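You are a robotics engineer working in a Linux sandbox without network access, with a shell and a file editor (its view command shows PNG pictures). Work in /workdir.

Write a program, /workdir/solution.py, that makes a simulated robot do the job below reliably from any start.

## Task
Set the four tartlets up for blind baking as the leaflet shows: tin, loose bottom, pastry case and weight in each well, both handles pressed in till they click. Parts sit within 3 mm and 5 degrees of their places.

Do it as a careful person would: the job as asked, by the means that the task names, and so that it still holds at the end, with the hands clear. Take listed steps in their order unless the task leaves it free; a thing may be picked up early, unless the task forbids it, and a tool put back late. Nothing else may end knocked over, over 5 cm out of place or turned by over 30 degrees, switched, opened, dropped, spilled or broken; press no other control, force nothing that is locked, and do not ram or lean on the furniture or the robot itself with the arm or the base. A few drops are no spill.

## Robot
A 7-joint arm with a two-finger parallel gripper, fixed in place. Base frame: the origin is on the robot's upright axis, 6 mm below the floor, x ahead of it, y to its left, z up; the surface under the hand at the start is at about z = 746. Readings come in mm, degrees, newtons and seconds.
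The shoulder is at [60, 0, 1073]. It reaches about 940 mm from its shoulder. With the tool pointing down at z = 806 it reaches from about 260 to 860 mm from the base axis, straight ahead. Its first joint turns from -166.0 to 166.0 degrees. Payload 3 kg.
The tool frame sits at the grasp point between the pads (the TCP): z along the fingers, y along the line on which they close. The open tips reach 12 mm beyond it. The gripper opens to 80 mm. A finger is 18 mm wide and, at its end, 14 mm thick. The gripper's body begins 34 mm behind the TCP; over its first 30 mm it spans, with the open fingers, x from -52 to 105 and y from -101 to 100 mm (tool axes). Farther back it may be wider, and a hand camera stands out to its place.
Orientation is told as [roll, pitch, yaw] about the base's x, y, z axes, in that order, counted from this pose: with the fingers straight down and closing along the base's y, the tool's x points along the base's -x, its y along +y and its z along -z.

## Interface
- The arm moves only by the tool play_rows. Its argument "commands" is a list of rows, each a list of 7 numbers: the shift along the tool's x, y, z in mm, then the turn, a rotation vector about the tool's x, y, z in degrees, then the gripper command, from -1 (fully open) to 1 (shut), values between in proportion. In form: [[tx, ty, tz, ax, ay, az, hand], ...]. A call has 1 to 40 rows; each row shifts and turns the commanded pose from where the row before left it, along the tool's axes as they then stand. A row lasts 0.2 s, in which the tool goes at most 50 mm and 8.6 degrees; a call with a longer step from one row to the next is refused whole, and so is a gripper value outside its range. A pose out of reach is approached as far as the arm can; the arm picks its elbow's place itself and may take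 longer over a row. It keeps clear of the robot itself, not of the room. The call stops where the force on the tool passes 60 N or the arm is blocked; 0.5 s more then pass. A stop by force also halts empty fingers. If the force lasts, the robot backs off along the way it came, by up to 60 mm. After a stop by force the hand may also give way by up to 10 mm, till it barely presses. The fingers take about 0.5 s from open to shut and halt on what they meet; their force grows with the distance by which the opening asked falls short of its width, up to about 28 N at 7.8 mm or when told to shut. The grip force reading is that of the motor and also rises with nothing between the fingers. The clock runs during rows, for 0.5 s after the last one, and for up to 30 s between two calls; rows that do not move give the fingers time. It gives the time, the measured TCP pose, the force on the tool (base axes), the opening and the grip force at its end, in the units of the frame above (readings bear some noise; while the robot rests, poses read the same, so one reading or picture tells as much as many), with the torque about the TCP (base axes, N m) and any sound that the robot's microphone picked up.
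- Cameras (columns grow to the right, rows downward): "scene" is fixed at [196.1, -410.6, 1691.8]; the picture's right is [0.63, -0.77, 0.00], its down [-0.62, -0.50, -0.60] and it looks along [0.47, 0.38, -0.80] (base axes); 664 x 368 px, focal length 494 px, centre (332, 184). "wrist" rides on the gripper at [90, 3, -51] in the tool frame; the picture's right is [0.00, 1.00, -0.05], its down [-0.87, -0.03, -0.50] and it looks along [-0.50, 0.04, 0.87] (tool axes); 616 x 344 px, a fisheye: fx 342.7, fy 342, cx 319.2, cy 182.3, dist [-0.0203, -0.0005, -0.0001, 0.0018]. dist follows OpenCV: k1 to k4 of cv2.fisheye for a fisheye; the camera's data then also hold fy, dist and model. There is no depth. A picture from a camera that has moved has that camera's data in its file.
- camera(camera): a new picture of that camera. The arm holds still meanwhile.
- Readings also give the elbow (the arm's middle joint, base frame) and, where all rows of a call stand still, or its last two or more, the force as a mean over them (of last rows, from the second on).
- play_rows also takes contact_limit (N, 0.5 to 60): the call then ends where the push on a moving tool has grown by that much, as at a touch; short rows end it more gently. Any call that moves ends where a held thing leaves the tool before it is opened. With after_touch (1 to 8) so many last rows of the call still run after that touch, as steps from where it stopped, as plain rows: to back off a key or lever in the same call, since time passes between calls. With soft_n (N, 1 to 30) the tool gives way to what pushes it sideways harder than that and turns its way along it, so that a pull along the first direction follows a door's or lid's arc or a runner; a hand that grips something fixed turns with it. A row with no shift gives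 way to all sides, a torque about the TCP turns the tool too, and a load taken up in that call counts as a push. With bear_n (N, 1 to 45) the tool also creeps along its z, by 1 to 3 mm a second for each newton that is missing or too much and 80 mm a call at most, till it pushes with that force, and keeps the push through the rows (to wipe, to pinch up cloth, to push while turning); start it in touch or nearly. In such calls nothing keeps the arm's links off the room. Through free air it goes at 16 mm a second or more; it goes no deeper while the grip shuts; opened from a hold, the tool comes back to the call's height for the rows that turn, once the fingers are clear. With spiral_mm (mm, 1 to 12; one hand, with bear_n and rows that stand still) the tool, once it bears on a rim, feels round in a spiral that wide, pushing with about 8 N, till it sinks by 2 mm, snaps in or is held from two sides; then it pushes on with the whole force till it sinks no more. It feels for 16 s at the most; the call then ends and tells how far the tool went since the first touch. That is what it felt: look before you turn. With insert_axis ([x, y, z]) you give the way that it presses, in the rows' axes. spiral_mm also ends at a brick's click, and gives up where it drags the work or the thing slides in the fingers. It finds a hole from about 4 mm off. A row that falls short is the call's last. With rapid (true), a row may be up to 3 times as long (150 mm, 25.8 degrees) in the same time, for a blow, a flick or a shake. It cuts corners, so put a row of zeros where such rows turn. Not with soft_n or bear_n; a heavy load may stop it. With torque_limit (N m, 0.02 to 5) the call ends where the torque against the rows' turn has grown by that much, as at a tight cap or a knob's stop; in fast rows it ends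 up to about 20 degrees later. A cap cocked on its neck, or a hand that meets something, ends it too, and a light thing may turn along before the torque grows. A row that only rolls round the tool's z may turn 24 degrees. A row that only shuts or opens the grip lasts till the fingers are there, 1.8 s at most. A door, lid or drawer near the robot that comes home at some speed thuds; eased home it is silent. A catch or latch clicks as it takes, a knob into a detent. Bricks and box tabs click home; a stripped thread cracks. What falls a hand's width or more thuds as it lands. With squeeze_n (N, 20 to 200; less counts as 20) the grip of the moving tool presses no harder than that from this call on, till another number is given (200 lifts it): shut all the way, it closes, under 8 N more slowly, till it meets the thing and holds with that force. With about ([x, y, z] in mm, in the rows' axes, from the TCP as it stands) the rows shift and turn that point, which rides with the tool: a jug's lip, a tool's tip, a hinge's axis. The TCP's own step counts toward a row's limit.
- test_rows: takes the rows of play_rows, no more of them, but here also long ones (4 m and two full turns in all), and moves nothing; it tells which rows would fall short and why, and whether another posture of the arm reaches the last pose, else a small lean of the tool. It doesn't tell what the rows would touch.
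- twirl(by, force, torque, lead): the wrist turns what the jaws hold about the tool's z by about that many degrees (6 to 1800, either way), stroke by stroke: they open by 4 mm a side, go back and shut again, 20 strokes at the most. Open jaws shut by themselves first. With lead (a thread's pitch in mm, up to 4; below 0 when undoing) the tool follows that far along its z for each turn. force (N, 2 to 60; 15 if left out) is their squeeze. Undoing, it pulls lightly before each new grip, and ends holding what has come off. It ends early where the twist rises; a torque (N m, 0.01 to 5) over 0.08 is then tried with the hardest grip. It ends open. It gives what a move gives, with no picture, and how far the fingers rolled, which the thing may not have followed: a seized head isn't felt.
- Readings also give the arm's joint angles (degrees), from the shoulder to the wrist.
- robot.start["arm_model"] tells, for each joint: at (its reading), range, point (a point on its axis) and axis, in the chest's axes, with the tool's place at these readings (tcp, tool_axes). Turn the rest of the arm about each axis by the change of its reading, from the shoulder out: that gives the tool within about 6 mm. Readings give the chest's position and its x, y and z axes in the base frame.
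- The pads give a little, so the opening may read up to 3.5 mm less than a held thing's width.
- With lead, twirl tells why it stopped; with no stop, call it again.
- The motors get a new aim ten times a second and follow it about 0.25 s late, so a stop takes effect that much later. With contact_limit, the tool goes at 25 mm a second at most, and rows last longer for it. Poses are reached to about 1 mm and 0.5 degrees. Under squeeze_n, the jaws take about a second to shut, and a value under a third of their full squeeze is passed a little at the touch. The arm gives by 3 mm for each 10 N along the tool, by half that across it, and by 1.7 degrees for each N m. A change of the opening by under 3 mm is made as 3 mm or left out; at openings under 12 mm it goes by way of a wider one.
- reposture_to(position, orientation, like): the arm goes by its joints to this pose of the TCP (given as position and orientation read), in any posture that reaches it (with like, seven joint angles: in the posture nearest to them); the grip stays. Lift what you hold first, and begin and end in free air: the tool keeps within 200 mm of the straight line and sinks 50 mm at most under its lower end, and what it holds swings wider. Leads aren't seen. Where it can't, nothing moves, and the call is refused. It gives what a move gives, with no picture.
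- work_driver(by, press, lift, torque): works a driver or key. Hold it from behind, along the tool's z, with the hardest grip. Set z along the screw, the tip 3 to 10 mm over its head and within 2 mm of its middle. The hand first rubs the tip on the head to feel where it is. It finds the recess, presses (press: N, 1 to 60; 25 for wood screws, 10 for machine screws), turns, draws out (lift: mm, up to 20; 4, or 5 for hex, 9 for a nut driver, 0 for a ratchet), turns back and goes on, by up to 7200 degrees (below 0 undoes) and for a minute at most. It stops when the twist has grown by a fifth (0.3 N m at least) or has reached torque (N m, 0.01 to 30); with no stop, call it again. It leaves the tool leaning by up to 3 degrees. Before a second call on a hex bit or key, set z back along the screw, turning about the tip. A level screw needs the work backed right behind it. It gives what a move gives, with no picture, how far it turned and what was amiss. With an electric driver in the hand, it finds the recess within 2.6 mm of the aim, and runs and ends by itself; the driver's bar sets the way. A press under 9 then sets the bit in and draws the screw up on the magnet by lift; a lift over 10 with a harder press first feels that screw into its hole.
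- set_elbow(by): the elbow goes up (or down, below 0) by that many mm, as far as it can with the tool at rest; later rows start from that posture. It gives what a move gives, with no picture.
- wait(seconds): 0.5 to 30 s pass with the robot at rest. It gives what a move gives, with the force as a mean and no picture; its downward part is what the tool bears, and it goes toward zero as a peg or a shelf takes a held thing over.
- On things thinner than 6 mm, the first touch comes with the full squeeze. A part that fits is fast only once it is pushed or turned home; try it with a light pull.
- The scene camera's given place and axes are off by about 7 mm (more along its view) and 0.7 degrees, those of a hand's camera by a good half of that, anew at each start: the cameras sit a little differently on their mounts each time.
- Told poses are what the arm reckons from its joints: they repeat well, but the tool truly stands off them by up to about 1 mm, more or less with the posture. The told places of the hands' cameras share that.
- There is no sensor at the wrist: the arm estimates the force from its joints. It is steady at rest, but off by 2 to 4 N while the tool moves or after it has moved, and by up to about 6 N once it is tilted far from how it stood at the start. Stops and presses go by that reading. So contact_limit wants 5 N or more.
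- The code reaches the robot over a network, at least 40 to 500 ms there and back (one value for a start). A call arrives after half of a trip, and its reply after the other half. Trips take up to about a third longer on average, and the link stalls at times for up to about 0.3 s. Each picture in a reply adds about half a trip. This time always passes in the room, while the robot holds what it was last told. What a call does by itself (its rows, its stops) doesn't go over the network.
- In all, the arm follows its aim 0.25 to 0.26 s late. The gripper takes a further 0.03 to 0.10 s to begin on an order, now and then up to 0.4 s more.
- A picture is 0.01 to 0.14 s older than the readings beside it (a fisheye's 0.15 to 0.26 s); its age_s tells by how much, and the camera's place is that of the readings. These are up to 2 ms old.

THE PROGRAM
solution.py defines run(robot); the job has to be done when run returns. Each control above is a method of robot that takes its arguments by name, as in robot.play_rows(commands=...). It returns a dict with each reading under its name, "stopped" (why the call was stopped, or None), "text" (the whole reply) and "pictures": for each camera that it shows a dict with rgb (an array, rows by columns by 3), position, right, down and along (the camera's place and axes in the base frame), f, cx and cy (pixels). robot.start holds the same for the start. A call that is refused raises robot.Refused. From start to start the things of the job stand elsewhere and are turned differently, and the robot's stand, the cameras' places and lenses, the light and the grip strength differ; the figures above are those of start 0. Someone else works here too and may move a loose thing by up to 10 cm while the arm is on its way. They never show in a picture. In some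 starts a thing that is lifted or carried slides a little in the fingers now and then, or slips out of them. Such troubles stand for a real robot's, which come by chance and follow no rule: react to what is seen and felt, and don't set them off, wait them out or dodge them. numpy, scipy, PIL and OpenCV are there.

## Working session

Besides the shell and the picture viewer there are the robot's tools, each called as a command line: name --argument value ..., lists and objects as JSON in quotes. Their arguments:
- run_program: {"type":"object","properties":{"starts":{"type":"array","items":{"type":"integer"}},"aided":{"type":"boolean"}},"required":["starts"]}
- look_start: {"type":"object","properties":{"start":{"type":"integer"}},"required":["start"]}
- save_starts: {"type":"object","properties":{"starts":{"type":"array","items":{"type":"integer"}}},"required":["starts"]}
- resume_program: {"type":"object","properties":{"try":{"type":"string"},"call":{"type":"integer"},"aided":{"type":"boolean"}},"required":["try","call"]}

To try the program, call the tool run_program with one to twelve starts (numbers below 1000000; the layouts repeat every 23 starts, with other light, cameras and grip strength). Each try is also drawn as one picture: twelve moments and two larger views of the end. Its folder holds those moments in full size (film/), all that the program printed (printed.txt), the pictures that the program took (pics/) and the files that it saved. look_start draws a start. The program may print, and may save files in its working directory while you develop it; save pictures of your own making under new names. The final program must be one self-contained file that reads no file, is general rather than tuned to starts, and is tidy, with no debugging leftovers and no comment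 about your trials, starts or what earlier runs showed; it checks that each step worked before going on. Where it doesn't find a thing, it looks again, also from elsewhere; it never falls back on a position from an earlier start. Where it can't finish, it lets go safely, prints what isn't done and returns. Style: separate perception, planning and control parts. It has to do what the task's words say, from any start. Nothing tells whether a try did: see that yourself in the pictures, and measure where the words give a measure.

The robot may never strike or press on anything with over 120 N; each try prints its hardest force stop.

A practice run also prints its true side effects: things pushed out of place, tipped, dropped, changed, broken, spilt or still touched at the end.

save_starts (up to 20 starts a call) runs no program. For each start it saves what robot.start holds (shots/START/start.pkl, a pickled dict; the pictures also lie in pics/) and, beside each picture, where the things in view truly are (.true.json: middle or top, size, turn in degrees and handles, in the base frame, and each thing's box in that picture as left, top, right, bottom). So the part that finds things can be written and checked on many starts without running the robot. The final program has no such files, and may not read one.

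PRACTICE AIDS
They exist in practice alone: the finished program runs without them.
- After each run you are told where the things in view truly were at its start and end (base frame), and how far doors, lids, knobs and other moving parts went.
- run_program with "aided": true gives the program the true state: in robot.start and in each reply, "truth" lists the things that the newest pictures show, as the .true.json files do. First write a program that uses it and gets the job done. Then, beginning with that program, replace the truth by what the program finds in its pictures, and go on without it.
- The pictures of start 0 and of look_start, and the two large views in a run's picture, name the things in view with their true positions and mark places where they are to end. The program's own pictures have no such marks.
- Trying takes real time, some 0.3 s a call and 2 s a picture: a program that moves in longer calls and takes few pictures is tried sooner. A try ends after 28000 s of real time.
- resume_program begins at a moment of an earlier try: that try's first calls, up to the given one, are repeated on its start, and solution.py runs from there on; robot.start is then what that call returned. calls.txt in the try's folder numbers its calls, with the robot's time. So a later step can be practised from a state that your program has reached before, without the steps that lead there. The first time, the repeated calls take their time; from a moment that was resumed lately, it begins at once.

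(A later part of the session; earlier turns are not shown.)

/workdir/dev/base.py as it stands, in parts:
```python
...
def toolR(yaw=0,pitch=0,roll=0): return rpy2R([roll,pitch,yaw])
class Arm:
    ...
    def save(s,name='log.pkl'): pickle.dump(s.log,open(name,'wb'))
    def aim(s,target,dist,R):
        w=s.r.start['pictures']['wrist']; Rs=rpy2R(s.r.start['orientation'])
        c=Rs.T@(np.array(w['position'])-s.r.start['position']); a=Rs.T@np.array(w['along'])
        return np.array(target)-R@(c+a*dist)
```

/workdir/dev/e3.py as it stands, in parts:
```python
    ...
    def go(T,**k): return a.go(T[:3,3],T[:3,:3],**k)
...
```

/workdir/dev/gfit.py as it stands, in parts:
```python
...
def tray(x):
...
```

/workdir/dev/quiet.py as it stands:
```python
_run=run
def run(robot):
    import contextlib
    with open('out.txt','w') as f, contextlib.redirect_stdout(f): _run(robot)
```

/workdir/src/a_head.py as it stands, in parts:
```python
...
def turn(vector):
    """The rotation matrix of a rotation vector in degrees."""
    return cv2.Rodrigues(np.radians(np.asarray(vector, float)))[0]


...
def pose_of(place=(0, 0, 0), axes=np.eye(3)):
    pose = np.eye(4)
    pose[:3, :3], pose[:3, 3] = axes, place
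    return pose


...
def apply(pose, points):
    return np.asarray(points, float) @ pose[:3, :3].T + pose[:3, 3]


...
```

View /workdir/v/a.png

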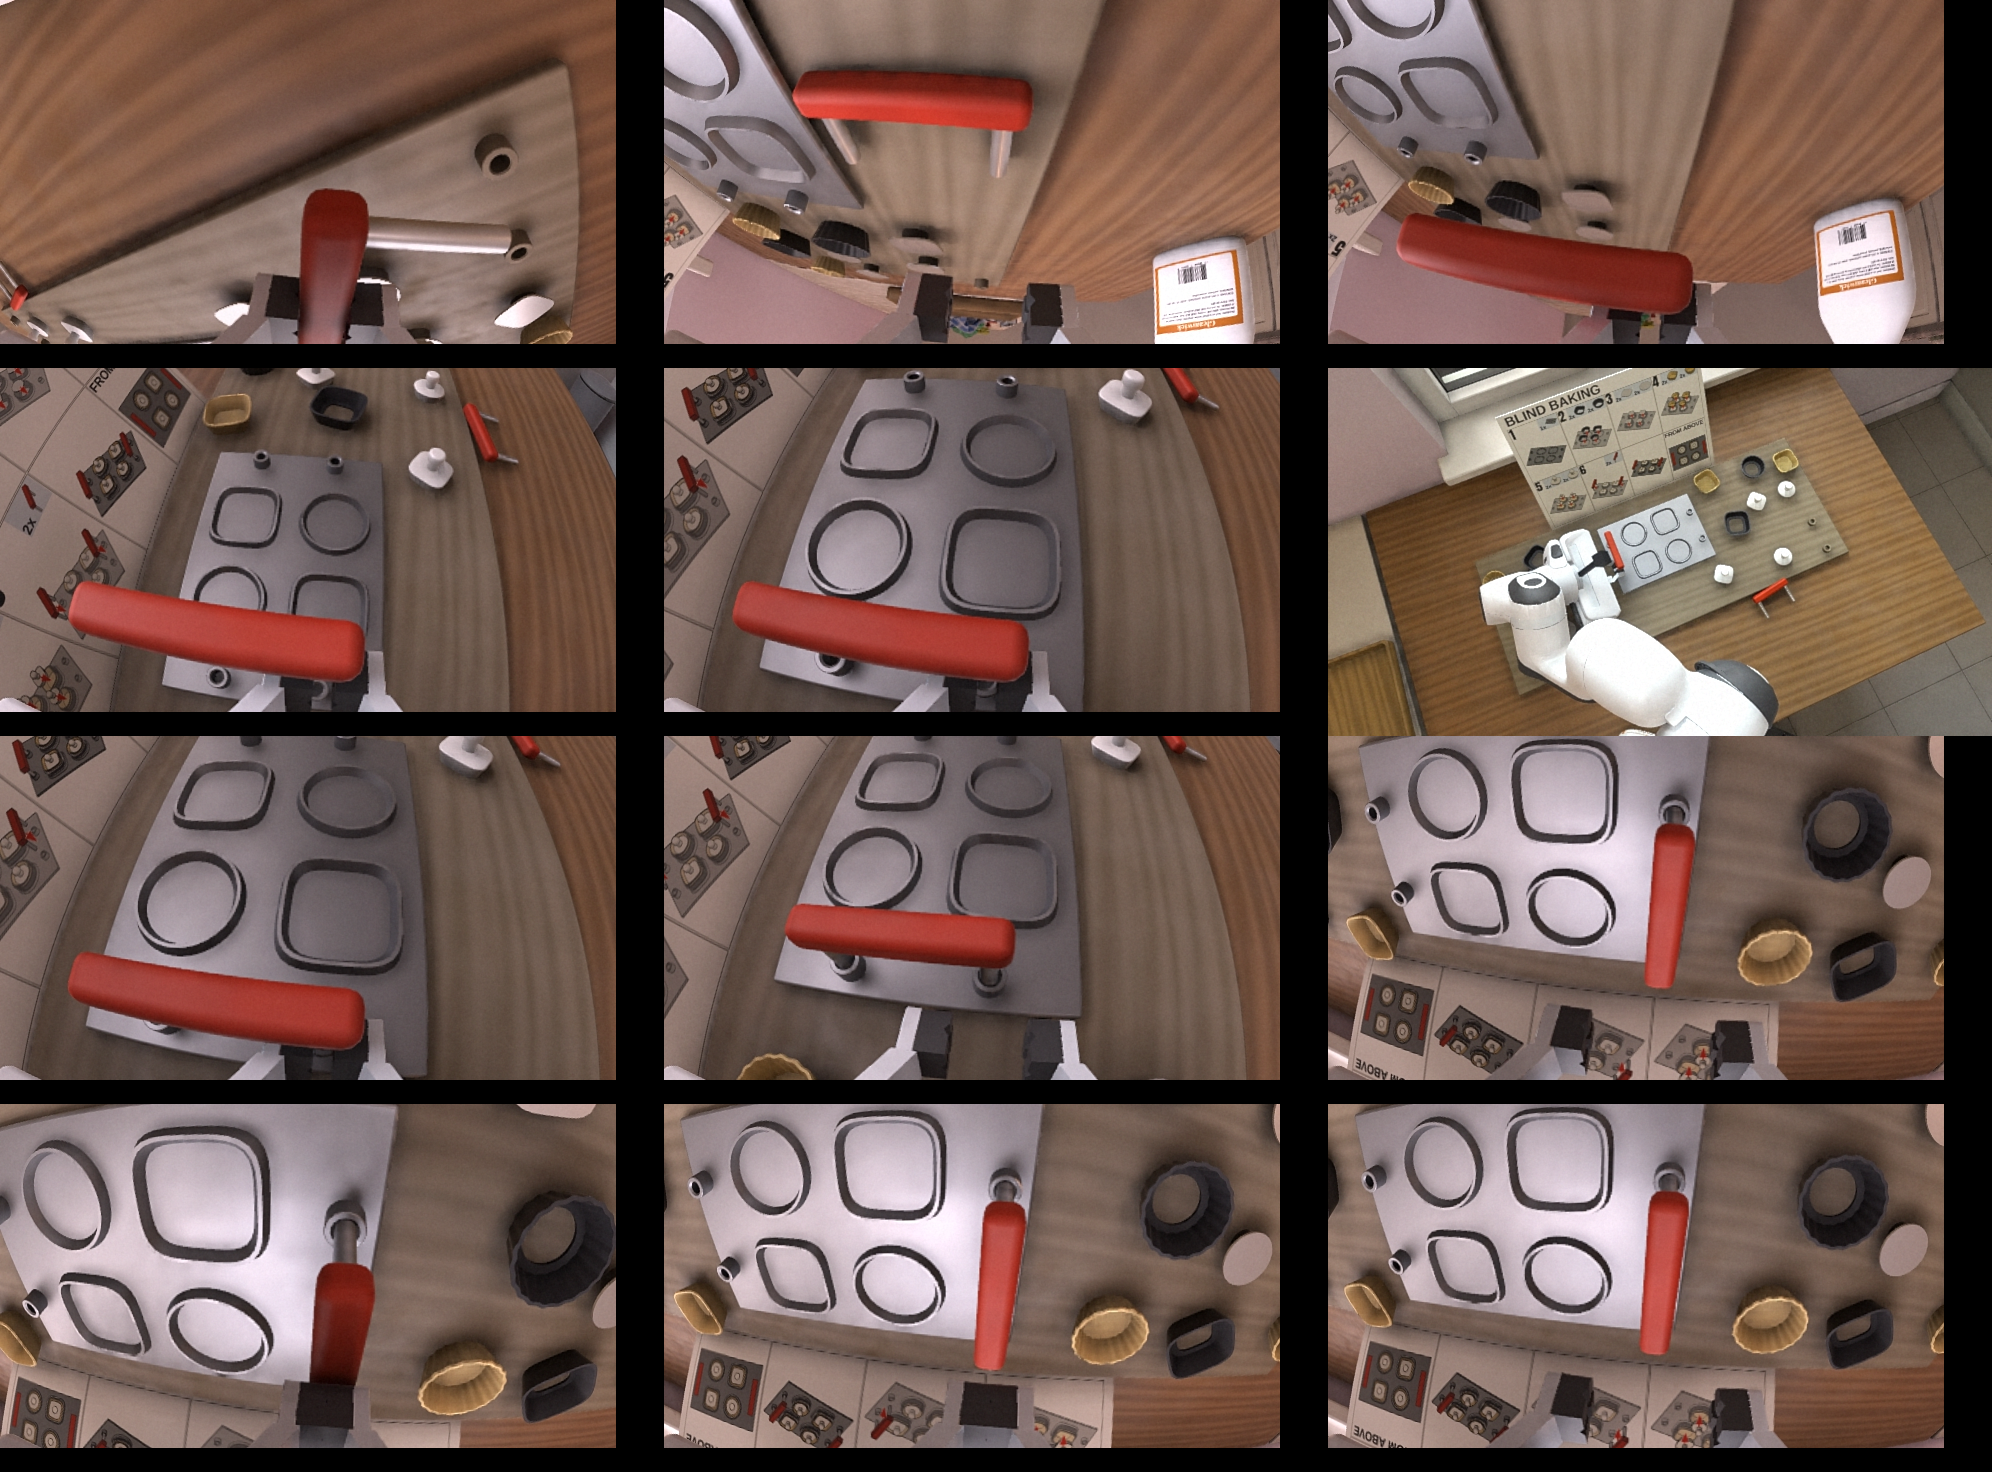

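```bash
cd /workdir
cat > dev/e4.py <<'EOF'
def run(robot):
    a=Arm(robot); a.log.append(('start',robot.start))
    def pic(tag): r=a.pic(tag=tag); r['pose']={k:a.last[k] for k in ('position','orientation','joint angles','elbow','grip_width')}
    B=np.array([t['centre'] for t in robot.start['truth'] if 'bottom' in t['name']]); M=np.array([(-110,168),(-106,257),(-11,260),(-20,350)],float); best=None
    for p in itertools.permutations(range(4)):
        b=B[list(p),0]+1j*B[list(p),1]; m=M[:,0]+1j*M[:,1]; q=((b-b.mean())*np.conj(m-m.mean())).sum(); q/=abs(q)
        e=abs(b-b.mean()-q*(m-m.mean())).sum()
        if abs(np.angle(q))<1 and (best is None or e<best[0]): best=(e,b.mean()-q*m.mean(),np.degrees(np.angle(q)))
    TR=pose_of([best[1].real,best[1].imag,B[0,2]-6],turn([0,0,best[2]])); a.log.append(('tray',TR)); ty=best[2]
    a.go([a.p[0],a.p[1],1130],hand=1)
    s=1 if a.p[1]>0 else -1
    for y in np.linspace(480,-480,7)*s: a.go([370,y,1140],toolR(0,20)); pic('A')
    for y in np.linspace(-440,440,5)*s: a.go([620,y,1120],toolR(0,20)); pic('B')
    for y in np.linspace(330,-330,4)*s: a.go([560,y,1120],toolR(0,50)); pic('C')
    a.go(apply(TR,[-80,0,320]),toolR(ty))
    for yaw,pitch,d in [(0,35,230),(-90,0,230),(-90,-25,260),(0,0,200),(90,-25,260),(90,20,230)]:
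        R=toolR(ty+yaw,pitch); a.go(a.aim(apply(TR,[-10,0,0]),d,R),R); pic('T')
    for x,y in [(-110,300),(30,320),(0,200),(0,-200),(30,-320),(-130,-300),(-140,-100)]:
        a.go(apply(TR,[x,y,150]),toolR(ty,15 if x<-50 else 0)); pic('N')
    for t,r in a.log:
        if t!='tray': r.pop('text',None)
    a.save()
EOF
cat src/a_head.py dev/base.py dev/e4.py dev/quiet.py > solution.py
```

```text
(no output)
```

run_program --starts '[69,72,73,77,80,81,85,87,89,91]' --aided true

```text
start 69: the program ran to its end; ended at 80 s after 60 calls; force stops 0; side effects: none; picture: runs/007_start69/film.png
truly, at the start (base frame, mm): round tartlet tin middle [824.0, 219.0, 767.0], turned 5.0 degrees; round tin bottom middle [750.0, 388.0, 770.0], turned -96.0 degrees; round pastry case middle [725.0, -166.0, 768.0], turned 136.0 degrees; round pie weight middle [598.0, -328.0, 776.0], turned 150.0 degrees; square tartlet tin middle [655.0, -147.0, 767.0], turned -141.0 degrees; square tin bottom middle [636.0, 316.0, 770.0], turned -79.0 degrees; square pastry case middle [794.0, 279.0, 768.0], turned -56.0 degrees; square pie weight middle [668.0, -210.0, 776.0], turned 115.0 degrees; square tartlet tin middle [729.0, 223.0, 767.0], turned 33.0 degrees; square tin bottom middle [628.0, 227.0, 770.0], turned -117.0 degrees; square pastry case middle [735.0, -365.0, 768.0], turned 23.0 degrees; square pie weight middle [470.0, -14.0, 764.0], turned 99.0 degrees; round tartlet tin middle [731.0, -275.0, 767.0], turned -135.0 degrees; round tin bottom middle [733.0, 300.0, 770.0], turned -90.0 degrees; round pastry case middle [826.0, 377.0, 768.0], turned -171.0 degrees; round pie weight middle [529.0, 99.0, 776.0], turned 177.0 degrees
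truly, at the end (base frame, mm): round tartlet tin middle [824.0, 219.0, 767.0], turned 5.0 degrees; round tin bottom middle [750.0, 388.0, 770.0], turned -96.0 degrees; round pastry case middle [725.0, -166.0, 768.0], turned 136.0 degrees; round pie weight middle [598.0, -328.0, 776.0], turned 150.0 degrees; square tartlet tin middle [655.0, -147.0, 767.0], turned -141.0 degrees; square tin bottom middle [636.0, 316.0, 770.0], turned -79.0 degrees; square pastry case middle [794.0, 279.0, 768.0], turned -56.0 degrees; square pie weight middle [668.0, -210.0, 776.0], turned 115.0 degrees; square tartlet tin middle [729.0, 223.0, 767.0], turned 33.0 degrees; square tin bottom middle [628.0, 227.0, 770.0], turned -117.0 degrees; square pastry case middle [735.0, -365.0, 768.0], turned 23.0 degrees; square pie weight middle [470.0, -14.0, 764.0], turned 99.0 degrees; round tartlet tin middle [731.0, -275.0, 767.0], turned -135.0 degrees; round tin bottom middle [733.0, 300.0, 770.0], turned -90.0 degrees; round pastry case middle [826.0, 377.0, 768.0], turned -171.0 degrees; round pie weight middle [529.0, 99.0, 776.0], turned 177.0 degrees

start 72: the program ran to its end; ended at 80 s after 60 calls; force stops 0; side effects: none; picture: runs/007_start72/film.png
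truly, at the start (base frame, mm): round tartlet tin middle [615.0, 294.0, 770.0], turned 9.0 degrees; round tin bottom middle [626.0, 388.0, 773.0], turned 114.0 degrees; round pastry case middle [817.0, -18.0, 770.0], turned 119.0 degrees; round pie weight middle [695.0, -147.0, 778.0], turned -112.0 degrees; square tartlet tin middle [735.0, 407.0, 770.0], turned 45.0 degrees; square tin bottom middle [602.0, 469.0, 773.0], turned -81.0 degrees; square pastry case middle [721.0, 317.0, 770.0], turned 48.0 degrees; square pie weight middle [727.0, -241.0, 778.0], turned -100.0 degrees; square tartlet tin middle [739.0, 539.0, 766.0], turned 140.0 degrees; square tin bottom middle [535.0, 371.0, 773.0], turned 78.0 degrees; square pastry case middle [880.0, -229.0, 770.0], turned -167.0 degrees; square pie weight middle [564.0, -144.0, 778.0], turned 26.0 degrees; round tartlet tin middle [855.0, -156.0, 770.0], turned 99.0 degrees; round tin bottom middle [555.0, 273.0, 773.0], turned 103.0 degrees; round pastry case middle [732.0, -23.0, 770.0], turned 106.0 degrees; round pie weight middle [519.0, 103.0, 778.0], turned 19.0 degrees
truly, at the end (base frame, mm): round tartlet tin middle [615.0, 294.0, 770.0], turned 9.0 degrees; round tin bottom middle [626.0, 388.0, 773.0], turned 114.0 degrees; round pastry case middle [817.0, -18.0, 770.0], turned 119.0 degrees; round pie weight middle [695.0, -147.0, 778.0], turned -112.0 degrees; square tartlet tin middle [735.0, 407.0, 770.0], turned 45.0 degrees; square tin bottom middle [602.0, 469.0, 773.0], turned -81.0 degrees; square pastry case middle [721.0, 317.0, 770.0], turned 48.0 degrees; square pie weight middle [727.0, -241.0, 778.0], turned -100.0 degrees; square tartlet tin middle [739.0, 539.0, 766.0],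 turned 140.0 degrees; square tin bottom middle [535.0, 371.0, 773.0], turned 78.0 degrees; square pastry case middle [880.0, -229.0, 770.0], turned -167.0 degrees; square pie weight middle [564.0, -144.0, 778.0], turned 26.0 degrees; round tartlet tin middle [855.0, -156.0, 770.0], turned 99.0 degrees; round tin bottom middle [555.0, 273.0, 773.0], turned 103.0 degrees; round pastry case middle [732.0, -23.0, 770.0], turned 106.0 degrees; round pie weight middle [519.0, 103.0, 778.0], turned 19.0 degrees

start 73: the program ran to its end; ended at 65 s after 60 calls; force stops 0; side effects: none; picture: runs/007_start73/film.png
truly, at the start (base frame, mm): round tartlet tin middle [625.0, -500.0, 762.0], turned 170.0 degrees; round tin bottom middle [595.0, 52.0, 765.0], turned 107.0 degrees; round pastry case middle [788.0, 124.0, 763.0], turned -92.0 degrees; round pie weight middle [697.0, -502.0, 770.0], turned -17.0 degrees; square tartlet tin middle [768.0, -316.0, 762.0], turned -6.0 degrees; square tin bottom middle [685.0, 232.0, 765.0], turned 63.0 degrees; square pastry case middle [762.0, 45.0, 763.0], turned -158.0 degrees; square pie weight middle [661.0, -395.0, 770.0], turned -36.0 degrees; square tartlet tin middle [834.0, 282.0, 757.0], turned 51.0 degrees; square tin bottom middle [688.0, 132.0, 765.0], turned 81.0 degrees; square pastry case middle [675.0, 36.0, 763.0], turned -89.0 degrees; square pie weight middle [527.0, -66.0, 770.0], turned 74.0 degrees; round tartlet tin middle [817.0, -440.0, 762.0], turned -104.0 degrees; round tin bottom middle [591.0, 133.0, 765.0], turned 103.0 degrees; round pastry case middle [693.0, -287.0, 763.0], turned -162.0 degrees; round pie weight middle [484.0, -294.0, 764.0], turned 57.0 degrees
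truly, at the end (base frame, mm): round tartlet tin middle [625.0, -500.0, 762.0], turned 170.0 degrees; round tin bottom middle [595.0, 52.0, 765.0], turned 107.0 degrees; round pastry case middle [788.0, 124.0, 763.0], turned -92.0 degrees; round pie weight middle [697.0, -502.0, 770.0], turned -17.0 degrees; square tartlet tin middle [768.0, -316.0, 762.0], turned -6.0 degrees; square tin bottom middle [685.0, 232.0, 765.0], turned 63.0 degrees; square pastry case middle [762.0, 45.0, 763.0], turned -158.0 degrees; square pie weight middle [661.0, -395.0, 770.0], turned -36.0 degrees; square tartlet tin middle [834.0, 282.0, 757.0], turned 51.0 degrees; square tin bottom middle [688.0, 132.0, 765.0], turned 81.0 degrees; square pastry case middle [675.0, 36.0, 763.0], turned -89.0 degrees; square pie weight middle [527.0, -66.0, 770.0], turned 74.0 degrees; round tartlet tin middle [817.0, -440.0, 762.0], turned -104.0 degrees; round tin bottom middle [591.0, 133.0, 765.0], turned 103.0 degrees; round pastry case middle [693.0, -287.0, 763.0], turned -162.0 degrees; round pie weight middle [484.0, -294.0, 764.0], turned 57.0 degrees

start 77: the program ran to its end; ended at 72 s after 60 calls; force stops 0; side effects: none; picture: runs/007_start77/film.png
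truly, at the start (base frame, mm): round tartlet tin middle [788.0, 107.0, 753.0], turned -51.0 degrees; round tin bottom middle [702.0, 137.0, 756.0], turned -104.0 degrees; round pastry case middle [689.0, 47.0, 754.0], turned -95.0 degrees; round pie weight middle [538.0, -434.0, 762.0], turned 8.0 degrees; square tartlet tin middle [722.0, -328.0, 753.0], turned 169.0 degrees; square tin bottom middle [712.0, 219.0, 756.0], turned 104.0 degrees; square pastry case middle [768.0, 19.0, 754.0], turned 125.0 degrees; square pie weight middle [597.0, -351.0, 762.0], turned -136.0 degrees; square tartlet tin middle [820.0, 251.0, 753.0], turned 174.0 degrees; square tin bottom middle [591.0, 60.0, 756.0], turned -102.0 degrees; square pastry case middle [652.0, -295.0, 754.0], turned -31.0 degrees; square pie weight middle [508.0, 35.0, 762.0], turned -69.0 degrees; round tartlet tin middle [730.0, -416.0, 753.0], turned -143.0 degrees; round tin bottom middle [609.0, 148.0, 756.0], turned -91.0 degrees; round pastry case middle [674.0, -508.0, 754.0], turned 68.0 degrees; round pie weight middle [416.0, -377.0, 750.0], turned -162.0 degrees
truly, at the end (base frame, mm): round tartlet tin middle [788.0, 107.0, 753.0], turned -51.0 degrees; round tin bottom middle [702.0, 137.0, 756.0], turned -104.0 degrees; round pastry case middle [689.0, 47.0, 754.0], turned -95.0 degrees; round pie weight middle [538.0, -434.0, 762.0], turned 8.0 degrees; square tartlet tin middle [722.0, -328.0, 753.0], turned 169.0 degrees; square tin bottom middle [712.0, 219.0, 756.0], turned 104.0 degrees; square pastry case middle [768.0, 19.0, 754.0], turned 125.0 degrees; square pie weight middle [597.0, -351.0, 762.0], turned -136.0 degrees; square tartlet tin middle [820.0, 251.0, 753.0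], turned 174.0 degrees; square tin bottom middle [591.0, 60.0, 756.0], turned -102.0 degrees; square pastry case middle [652.0, -295.0, 754.0], turned -31.0 degrees; square pie weight middle [508.0, 35.0, 762.0], turned -69.0 degrees; round tartlet tin middle [730.0, -416.0, 753.0], turned -143.0 degrees; round tin bottom middle [609.0, 148.0, 756.0], turned -91.0 degrees; round pastry case middle [674.0, -508.0, 754.0], turned 68.0 degrees; round pie weight middle [416.0, -377.0, 750.0], turned -162.0 degrees

start 80: the program ran to its end; ended at 73 s after 60 calls; force stops 0; side effects: none; picture: runs/007_start80/film.png
truly, at the start (base frame, mm): round tartlet tin middle [699.0, -266.0, 770.0], turned -85.0 degrees; round tin bottom middle [597.0, 97.0, 773.0], turned 84.0 degrees; round pastry case middle [664.0, 89.0, 771.0], turned -130.0 degrees; round pie weight middle [530.0, -353.0, 778.0], turned 161.0 degrees; square tartlet tin middle [760.0, 63.0, 770.0], turned 32.0 degrees; square tin bottom middle [727.0, 254.0, 773.0], turned 99.0 degrees; square pastry case middle [685.0, -357.0, 771.0], turned 100.0 degrees; square pie weight middle [551.0, -496.0, 773.0], turned -65.0 degrees; square tartlet tin middle [790.0, 226.0, 770.0], turned 159.0 degrees; square tin bottom middle [701.0, 159.0, 773.0], turned -78.0 degrees; square pastry case middle [616.0, -383.0, 771.0], turned 2.0 degrees; square pie weight middle [469.0, -181.0, 778.0], turned 46.0 degrees; round tartlet tin middle [796.0, 132.0, 770.0], turned -150.0 degrees; round tin bottom middle [617.0, 183.0, 773.0], turned -90.0 degrees; round pastry case middle [623.0, -250.0, 771.0], turned 127.0 degrees; round pie weight middle [412.0, -466.0, 772.0], turned -150.0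 degrees
truly, at the end (base frame, mm): round tartlet tin middle [699.0, -266.0, 770.0], turned -85.0 degrees; round tin bottom middle [597.0, 97.0, 773.0], turned 84.0 degrees; round pastry case middle [664.0, 89.0, 771.0], turned -130.0 degrees; round pie weight middle [530.0, -353.0, 778.0], turned 161.0 degrees; square tartlet tin middle [760.0, 63.0, 770.0], turned 32.0 degrees; square tin bottom middle [727.0, 254.0, 773.0], turned 99.0 degrees; square pastry case middle [685.0, -357.0, 771.0], turned 100.0 degrees; square pie weight middle [551.0, -496.0, 773.0], turned -65.0 degrees; square tartlet tin middle [790.0, 226.0, 770.0], turned 159.0 degrees; square tin bottom middle [701.0, 159.0, 773.0], turned -78.0 degrees; square pastry case middle [616.0, -383.0, 771.0], turned 2.0 degrees; square pie weight middle [469.0, -181.0, 778.0], turned 46.0 degrees; round tartlet tin middle [796.0, 132.0, 770.0], turned -150.0 degrees; round tin bottom middle [617.0, 183.0, 773.0], turned -90.0 degrees; round pastry case middle [623.0, -250.0, 771.0], turned 127.0 degrees; round pie weight middle [412.0, -466.0, 772.0], turned -150.0 degrees

start 81: the program ran to its end; ended at 75 s after 60 calls; force stops 0; side effects: none; picture: runs/007_start81/film.png
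truly, at the start (base frame, mm): round tartlet tin middle [662.0, 95.0, 757.0], turned 9.0 degrees; round tin bottom middle [671.0, 200.0, 760.0], turned 90.0 degrees; round pastry case middle [783.0, -240.0, 758.0], turned 129.0 degrees; round pie weight middle [769.0, -439.0, 766.0], turned -127.0 degrees; square tartlet tin middle [773.0, 317.0, 757.0], turned 134.0 degrees; square tin bottom middle [592.0, 106.0, 760.0], turned -103.0 degrees; square pastry case middle [873.0, -306.0, 755.0], turned -43.0 degrees; square pie weight middle [658.0, -456.0, 766.0], turned 151.0 degrees; square tartlet tin middle [837.0, -375.0, 757.0], turned -25.0 degrees; square tin bottom middle [580.0, 188.0, 760.0], turned -63.0 degrees; square pastry case middle [781.0, 139.0, 758.0], turned -111.0 degrees; square pie weight middle [576.0, -155.0, 766.0], turned 137.0 degrees; round tartlet tin middle [804.0, 207.0, 757.0], turned -64.0 degrees; round tin bottom middle [663.0, 291.0, 760.0], turned -111.0 degrees; round pastry case middle [683.0, -221.0, 758.0], turned 53.0 degrees; round pie weight middle [514.0, -151.0, 760.0], turned 174.0 degrees
truly, at the end (base frame, mm): round tartlet tin middle [662.0, 95.0, 757.0], turned 9.0 degrees; round tin bottom middle [671.0, 200.0, 760.0], turned 90.0 degrees; round pastry case middle [783.0, -240.0, 758.0], turned 129.0 degrees; round pie weight middle [769.0, -439.0, 766.0], turned -127.0 degrees; square tartlet tin middle [773.0, 317.0, 757.0], turned 134.0 degrees; square tin bottom middle [592.0, 106.0, 760.0], turned -103.0 degrees; square pastry case middle [873.0, -306.0, 755.0], turned -43.0 degrees; square pie weight middle [658.0, -456.0, 766.0], turned 151.0 degrees; square tartlet tin middle [837.0, -375.0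, 757.0], turned -25.0 degrees; square tin bottom middle [580.0, 188.0, 760.0], turned -63.0 degrees; square pastry case middle [781.0, 139.0, 758.0], turned -111.0 degrees; square pie weight middle [576.0, -155.0, 766.0], turned 137.0 degrees; round tartlet tin middle [804.0, 207.0, 757.0], turned -64.0 degrees; round tin bottom middle [663.0, 291.0, 760.0], turned -111.0 degrees; round pastry case middle [683.0, -221.0, 758.0], turned 53.0 degrees; round pie weight middle [514.0, -151.0, 760.0], turned 174.0 degrees

start 85: the program ran to its end; ended at 67 s after 60 calls; force stops 0; side effects: none; picture: runs/007_start85/film.png
truly, at the start (base frame, mm): round tartlet tin middle [656.0, -114.0, 756.0], turned -90.0 degrees; round tin bottom middle [619.0, 348.0, 759.0], turned 101.0 degrees; round pastry case middle [724.0, -112.0, 757.0], turned 53.0 degrees; round pie weight middle [600.0, -182.0, 764.0], turned 83.0 degrees; square tartlet tin middle [784.0, 254.0, 756.0], turned 125.0 degrees; square tin bottom middle [726.0, 425.0, 759.0], turned -82.0 degrees; square pastry case middle [731.0, -206.0, 757.0], turned -18.0 degrees; square pie weight middle [662.0, -290.0, 764.0], turned -54.0 degrees; square tartlet tin middle [691.0, 241.0, 756.0], turned 6.0 degrees; square tin bottom middle [713.0, 337.0, 759.0], turned 58.0 degrees; square pastry case middle [762.0, -304.0, 757.0], turned 107.0 degrees; square pie weight middle [515.0, 5.0, 764.0], turned -21.0 degrees; round tartlet tin middle [785.0, 329.0, 756.0], turned 73.0 degrees; round tin bottom middle [616.0, 260.0, 759.0], turned -109.0 degrees; round pastry case middle [839.0, 424.0, 757.0], turned -56.0 degrees; round pie weight middle [447.0, -307.0, 758.0], turned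 25.0 degrees
truly, at the end (base frame, mm): round tartlet tin middle [656.0, -114.0, 756.0], turned -90.0 degrees; round tin bottom middle [619.0, 348.0, 759.0], turned 101.0 degrees; round pastry case middle [724.0, -112.0, 757.0], turned 53.0 degrees; round pie weight middle [600.0, -182.0, 764.0], turned 83.0 degrees; square tartlet tin middle [784.0, 254.0, 756.0], turned 125.0 degrees; square tin bottom middle [726.0, 425.0, 759.0], turned -82.0 degrees; square pastry case middle [731.0, -206.0, 757.0], turned -18.0 degrees; square pie weight middle [662.0, -290.0, 764.0], turned -54.0 degrees; square tartlet tin middle [691.0, 241.0, 756.0], turned 6.0 degrees; square tin bottom middle [713.0, 337.0, 759.0], turned 58.0 degrees; square pastry case middle [762.0, -304.0, 757.0], turned 107.0 degrees; square pie weight middle [515.0, 5.0, 764.0], turned -21.0 degrees; round tartlet tin middle [785.0, 329.0, 756.0], turned 73.0 degrees; round tin bottom middle [616.0, 260.0, 759.0], turned -109.0 degrees; round pastry case middle [839.0, 424.0, 757.0], turned -56.0 degrees; round pie weight middle [447.0, -307.0, 758.0], turned 25.0 degrees

start 87: the program ran to its end; ended at 77 s after 60 calls; force stops 0; side effects: none; picture: runs/007_start87/film.png
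truly, at the start (base frame, mm): round tartlet tin middle [707.0, -159.0, 768.0], turned -151.0 degrees; round tin bottom middle [644.0, 349.0, 771.0], turned -91.0 degrees; round pastry case middle [579.0, 378.0, 769.0], turned -106.0 degrees; round pie weight middle [665.0, -328.0, 776.0], turned -81.0 degrees; square tartlet tin middle [782.0, 277.0, 768.0], turned 75.0 degrees; square tin bottom middle [570.0, 164.0, 771.0], turned 100.0 degrees; square pastry case middle [847.0, -243.0, 764.0], turned 89.0 degrees; square pie weight middle [658.0, -387.0, 776.0], turned -117.0 degrees; square tartlet tin middle [777.0, -178.0, 768.0], turned -110.0 degrees; square tin bottom middle [657.0, 255.0, 771.0], turned 119.0 degrees; square pastry case middle [736.0, 168.0, 769.0], turned -11.0 degrees; square pie weight middle [517.0, -198.0, 776.0], turned -73.0 degrees; round tartlet tin middle [659.0, 167.0, 768.0], turned -86.0 degrees; round tin bottom middle [562.0, 255.0, 771.0], turned -89.0 degrees; round pastry case middle [753.0, -359.0, 769.0], turned -179.0 degrees; round pie weight middle [503.0, -1.0, 776.0], turned -9.0 degrees
truly, at the end (base frame, mm): round tartlet tin middle [707.0, -159.0, 768.0], turned -151.0 degrees; round tin bottom middle [644.0, 349.0, 771.0], turned -91.0 degrees; round pastry case middle [579.0, 378.0, 769.0], turned -106.0 degrees; round pie weight middle [665.0, -328.0, 776.0], turned -81.0 degrees; square tartlet tin middle [782.0, 277.0, 768.0], turned 75.0 degrees; square tin bottom middle [570.0, 164.0, 771.0], turned 100.0 degrees; square pastry case middle [847.0, -243.0, 764.0], turned 89.0 degrees; square pie weight middle [658.0, -387.0, 776.0], turned -117.0 degrees; square tartlet tin middle [777.0, -178.0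, 768.0], turned -110.0 degrees; square tin bottom middle [657.0, 255.0, 771.0], turned 119.0 degrees; square pastry case middle [736.0, 168.0, 769.0], turned -11.0 degrees; square pie weight middle [517.0, -198.0, 776.0], turned -73.0 degrees; round tartlet tin middle [659.0, 167.0, 768.0], turned -86.0 degrees; round tin bottom middle [562.0, 255.0, 771.0], turned -89.0 degrees; round pastry case middle [753.0, -359.0, 769.0], turned -179.0 degrees; round pie weight middle [503.0, -1.0, 776.0], turned -9.0 degrees

start 89: the program ran to its end; ended at 84 s after 60 calls; force stops 0; side effects: none; picture: runs/007_start89/film.png
truly, at the start (base frame, mm): round tartlet tin middle [707.0, -250.0, 759.0], turned -41.0 degrees; round tin bottom middle [736.0, 302.0, 763.0], turned -91.0 degrees; round pastry case middle [825.0, 281.0, 760.0], turned -176.0 degrees; round pie weight middle [602.0, -327.0, 768.0], turned 180.0 degrees; square tartlet tin middle [809.0, 196.0, 759.0], turned -59.0 degrees; square tin bottom middle [716.0, 205.0, 763.0], turned 48.0 degrees; square pastry case middle [710.0, -325.0, 760.0], turned -107.0 degrees; square pie weight middle [579.0, -418.0, 768.0], turned -158.0 degrees; square tartlet tin middle [778.0, 101.0, 759.0], turned 126.0 degrees; square tin bottom middle [606.0, 137.0, 763.0], turned -97.0 degrees; square pastry case middle [664.0, -391.0, 760.0], turned -152.0 degrees; square pie weight middle [460.0, -162.0, 768.0], turned 127.0 degrees; round tartlet tin middle [710.0, 138.0, 759.0], turned -19.0 degrees; round tin bottom middle [628.0, 227.0, 763.0], turned 90.0 degrees; round pastry case middle [632.0, -208.0, 760.0], turned 49.0 degrees; round pie weight middle [404.0, -227.0, 756.0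], turned -3.0 degrees
truly, at the end (base frame, mm): round tartlet tin middle [707.0, -250.0, 759.0], turned -41.0 degrees; round tin bottom middle [736.0, 302.0, 763.0], turned -91.0 degrees; round pastry case middle [825.0, 281.0, 760.0], turned -176.0 degrees; round pie weight middle [602.0, -327.0, 768.0], turned 180.0 degrees; square tartlet tin middle [809.0, 196.0, 759.0], turned -59.0 degrees; square tin bottom middle [716.0, 205.0, 763.0], turned 48.0 degrees; square pastry case middle [710.0, -325.0, 760.0], turned -107.0 degrees; square pie weight middle [579.0, -418.0, 768.0], turned -158.0 degrees; square tartlet tin middle [778.0, 101.0, 759.0], turned 126.0 degrees; square tin bottom middle [606.0, 137.0, 763.0], turned -97.0 degrees; square pastry case middle [664.0, -391.0, 760.0], turned -152.0 degrees; square pie weight middle [460.0, -162.0, 768.0], turned 127.0 degrees; round tartlet tin middle [710.0, 138.0, 759.0], turned -19.0 degrees; round tin bottom middle [628.0, 227.0, 763.0], turned 90.0 degrees; round pastry case middle [632.0, -208.0, 760.0], turned 49.0 degrees; round pie weight middle [404.0, -227.0, 756.0], turned -3.0 degrees

start 91: the program ran to its end; ended at 80 s after 60 calls; force stops 0; side effects: none; picture: runs/007_start91/film.png
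truly, at the start (base frame, mm): round tartlet tin middle [750.0, -203.0, 752.0], turned -39.0 degrees; round tin bottom middle [623.0, 240.0, 755.0], turned 58.0 degrees; round pastry case middle [728.0, -411.0, 753.0], turned 64.0 degrees; round pie weight middle [678.0, -379.0, 761.0], turned 17.0 degrees; square tartlet tin middle [846.0, 225.0, 752.0], turned -11.0 degrees; square tin bottom middle [713.0, 235.0, 755.0], turned 71.0 degrees; square pastry case middle [696.0, 172.0, 753.0], turned 71.0 degrees; square pie weight middle [565.0, -332.0, 761.0], turned 122.0 degrees; square tartlet tin middle [820.0, 326.0, 752.0], turned 2.0 degrees; square tin bottom middle [613.0, 161.0, 755.0], turned -98.0 degrees; square pastry case middle [722.0, -320.0, 753.0], turned -52.0 degrees; square pie weight middle [456.0, -225.0, 755.0], turned -82.0 degrees; round tartlet tin middle [782.0, 138.0, 752.0], turned 116.0 degrees; round tin bottom middle [727.0, 316.0, 755.0], turned -105.0 degrees; round pastry case middle [680.0, -203.0, 753.0], turned -173.0 degrees; round pie weight middle [495.0, -155.0, 761.0], turned -116.0 degrees
truly, at the end (base frame, mm): round tartlet tin middle [750.0, -203.0, 752.0], turned -39.0 degrees; round tin bottom middle [623.0, 240.0, 755.0], turned 58.0 degrees; round pastry case middle [728.0, -411.0, 753.0], turned 64.0 degrees; round pie weight middle [678.0, -379.0, 761.0], turned 17.0 degrees; square tartlet tin middle [846.0, 225.0, 752.0], turned -11.0 degrees; square tin bottom middle [713.0, 235.0, 755.0], turned 71.0 degrees; square pastry case middle [696.0, 172.0, 753.0], turned 71.0 degrees; square pie weight middle [565.0, -332.0, 761.0], turned 122.0 degrees; square tartlet tin middle [820.0, 326.0, 752.0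], turned 2.0 degrees; square tin bottom middle [613.0, 161.0, 755.0], turned -98.0 degrees; square pastry case middle [722.0, -320.0, 753.0], turned -52.0 degrees; square pie weight middle [456.0, -225.0, 755.0], turned -82.0 degrees; round tartlet tin middle [782.0, 138.0, 752.0], turned 116.0 degrees; round tin bottom middle [727.0, 316.0, 755.0], turned -105.0 degrees; round pastry case middle [680.0, -203.0, 753.0], turned -173.0 degrees; round pie weight middle [495.0, -155.0, 761.0], turned -116.0 degrees
```

```bash
cd /workdir; ls runs; grep -l STOP runs/*/out.txt; du -sh runs; df -h . | tail -1
```

```text
003_start1
004_start1
005_start1
006_start1
007_start69
007_start72
007_start73
007_start77
007_start80
007_start81
007_start85
007_start87
007_start89
007_start91
runs/005_start1/out.txt
runs/006_start1/out.txt
412M	runs
/dev/vda        252G  1.9G   80G   3% /
```

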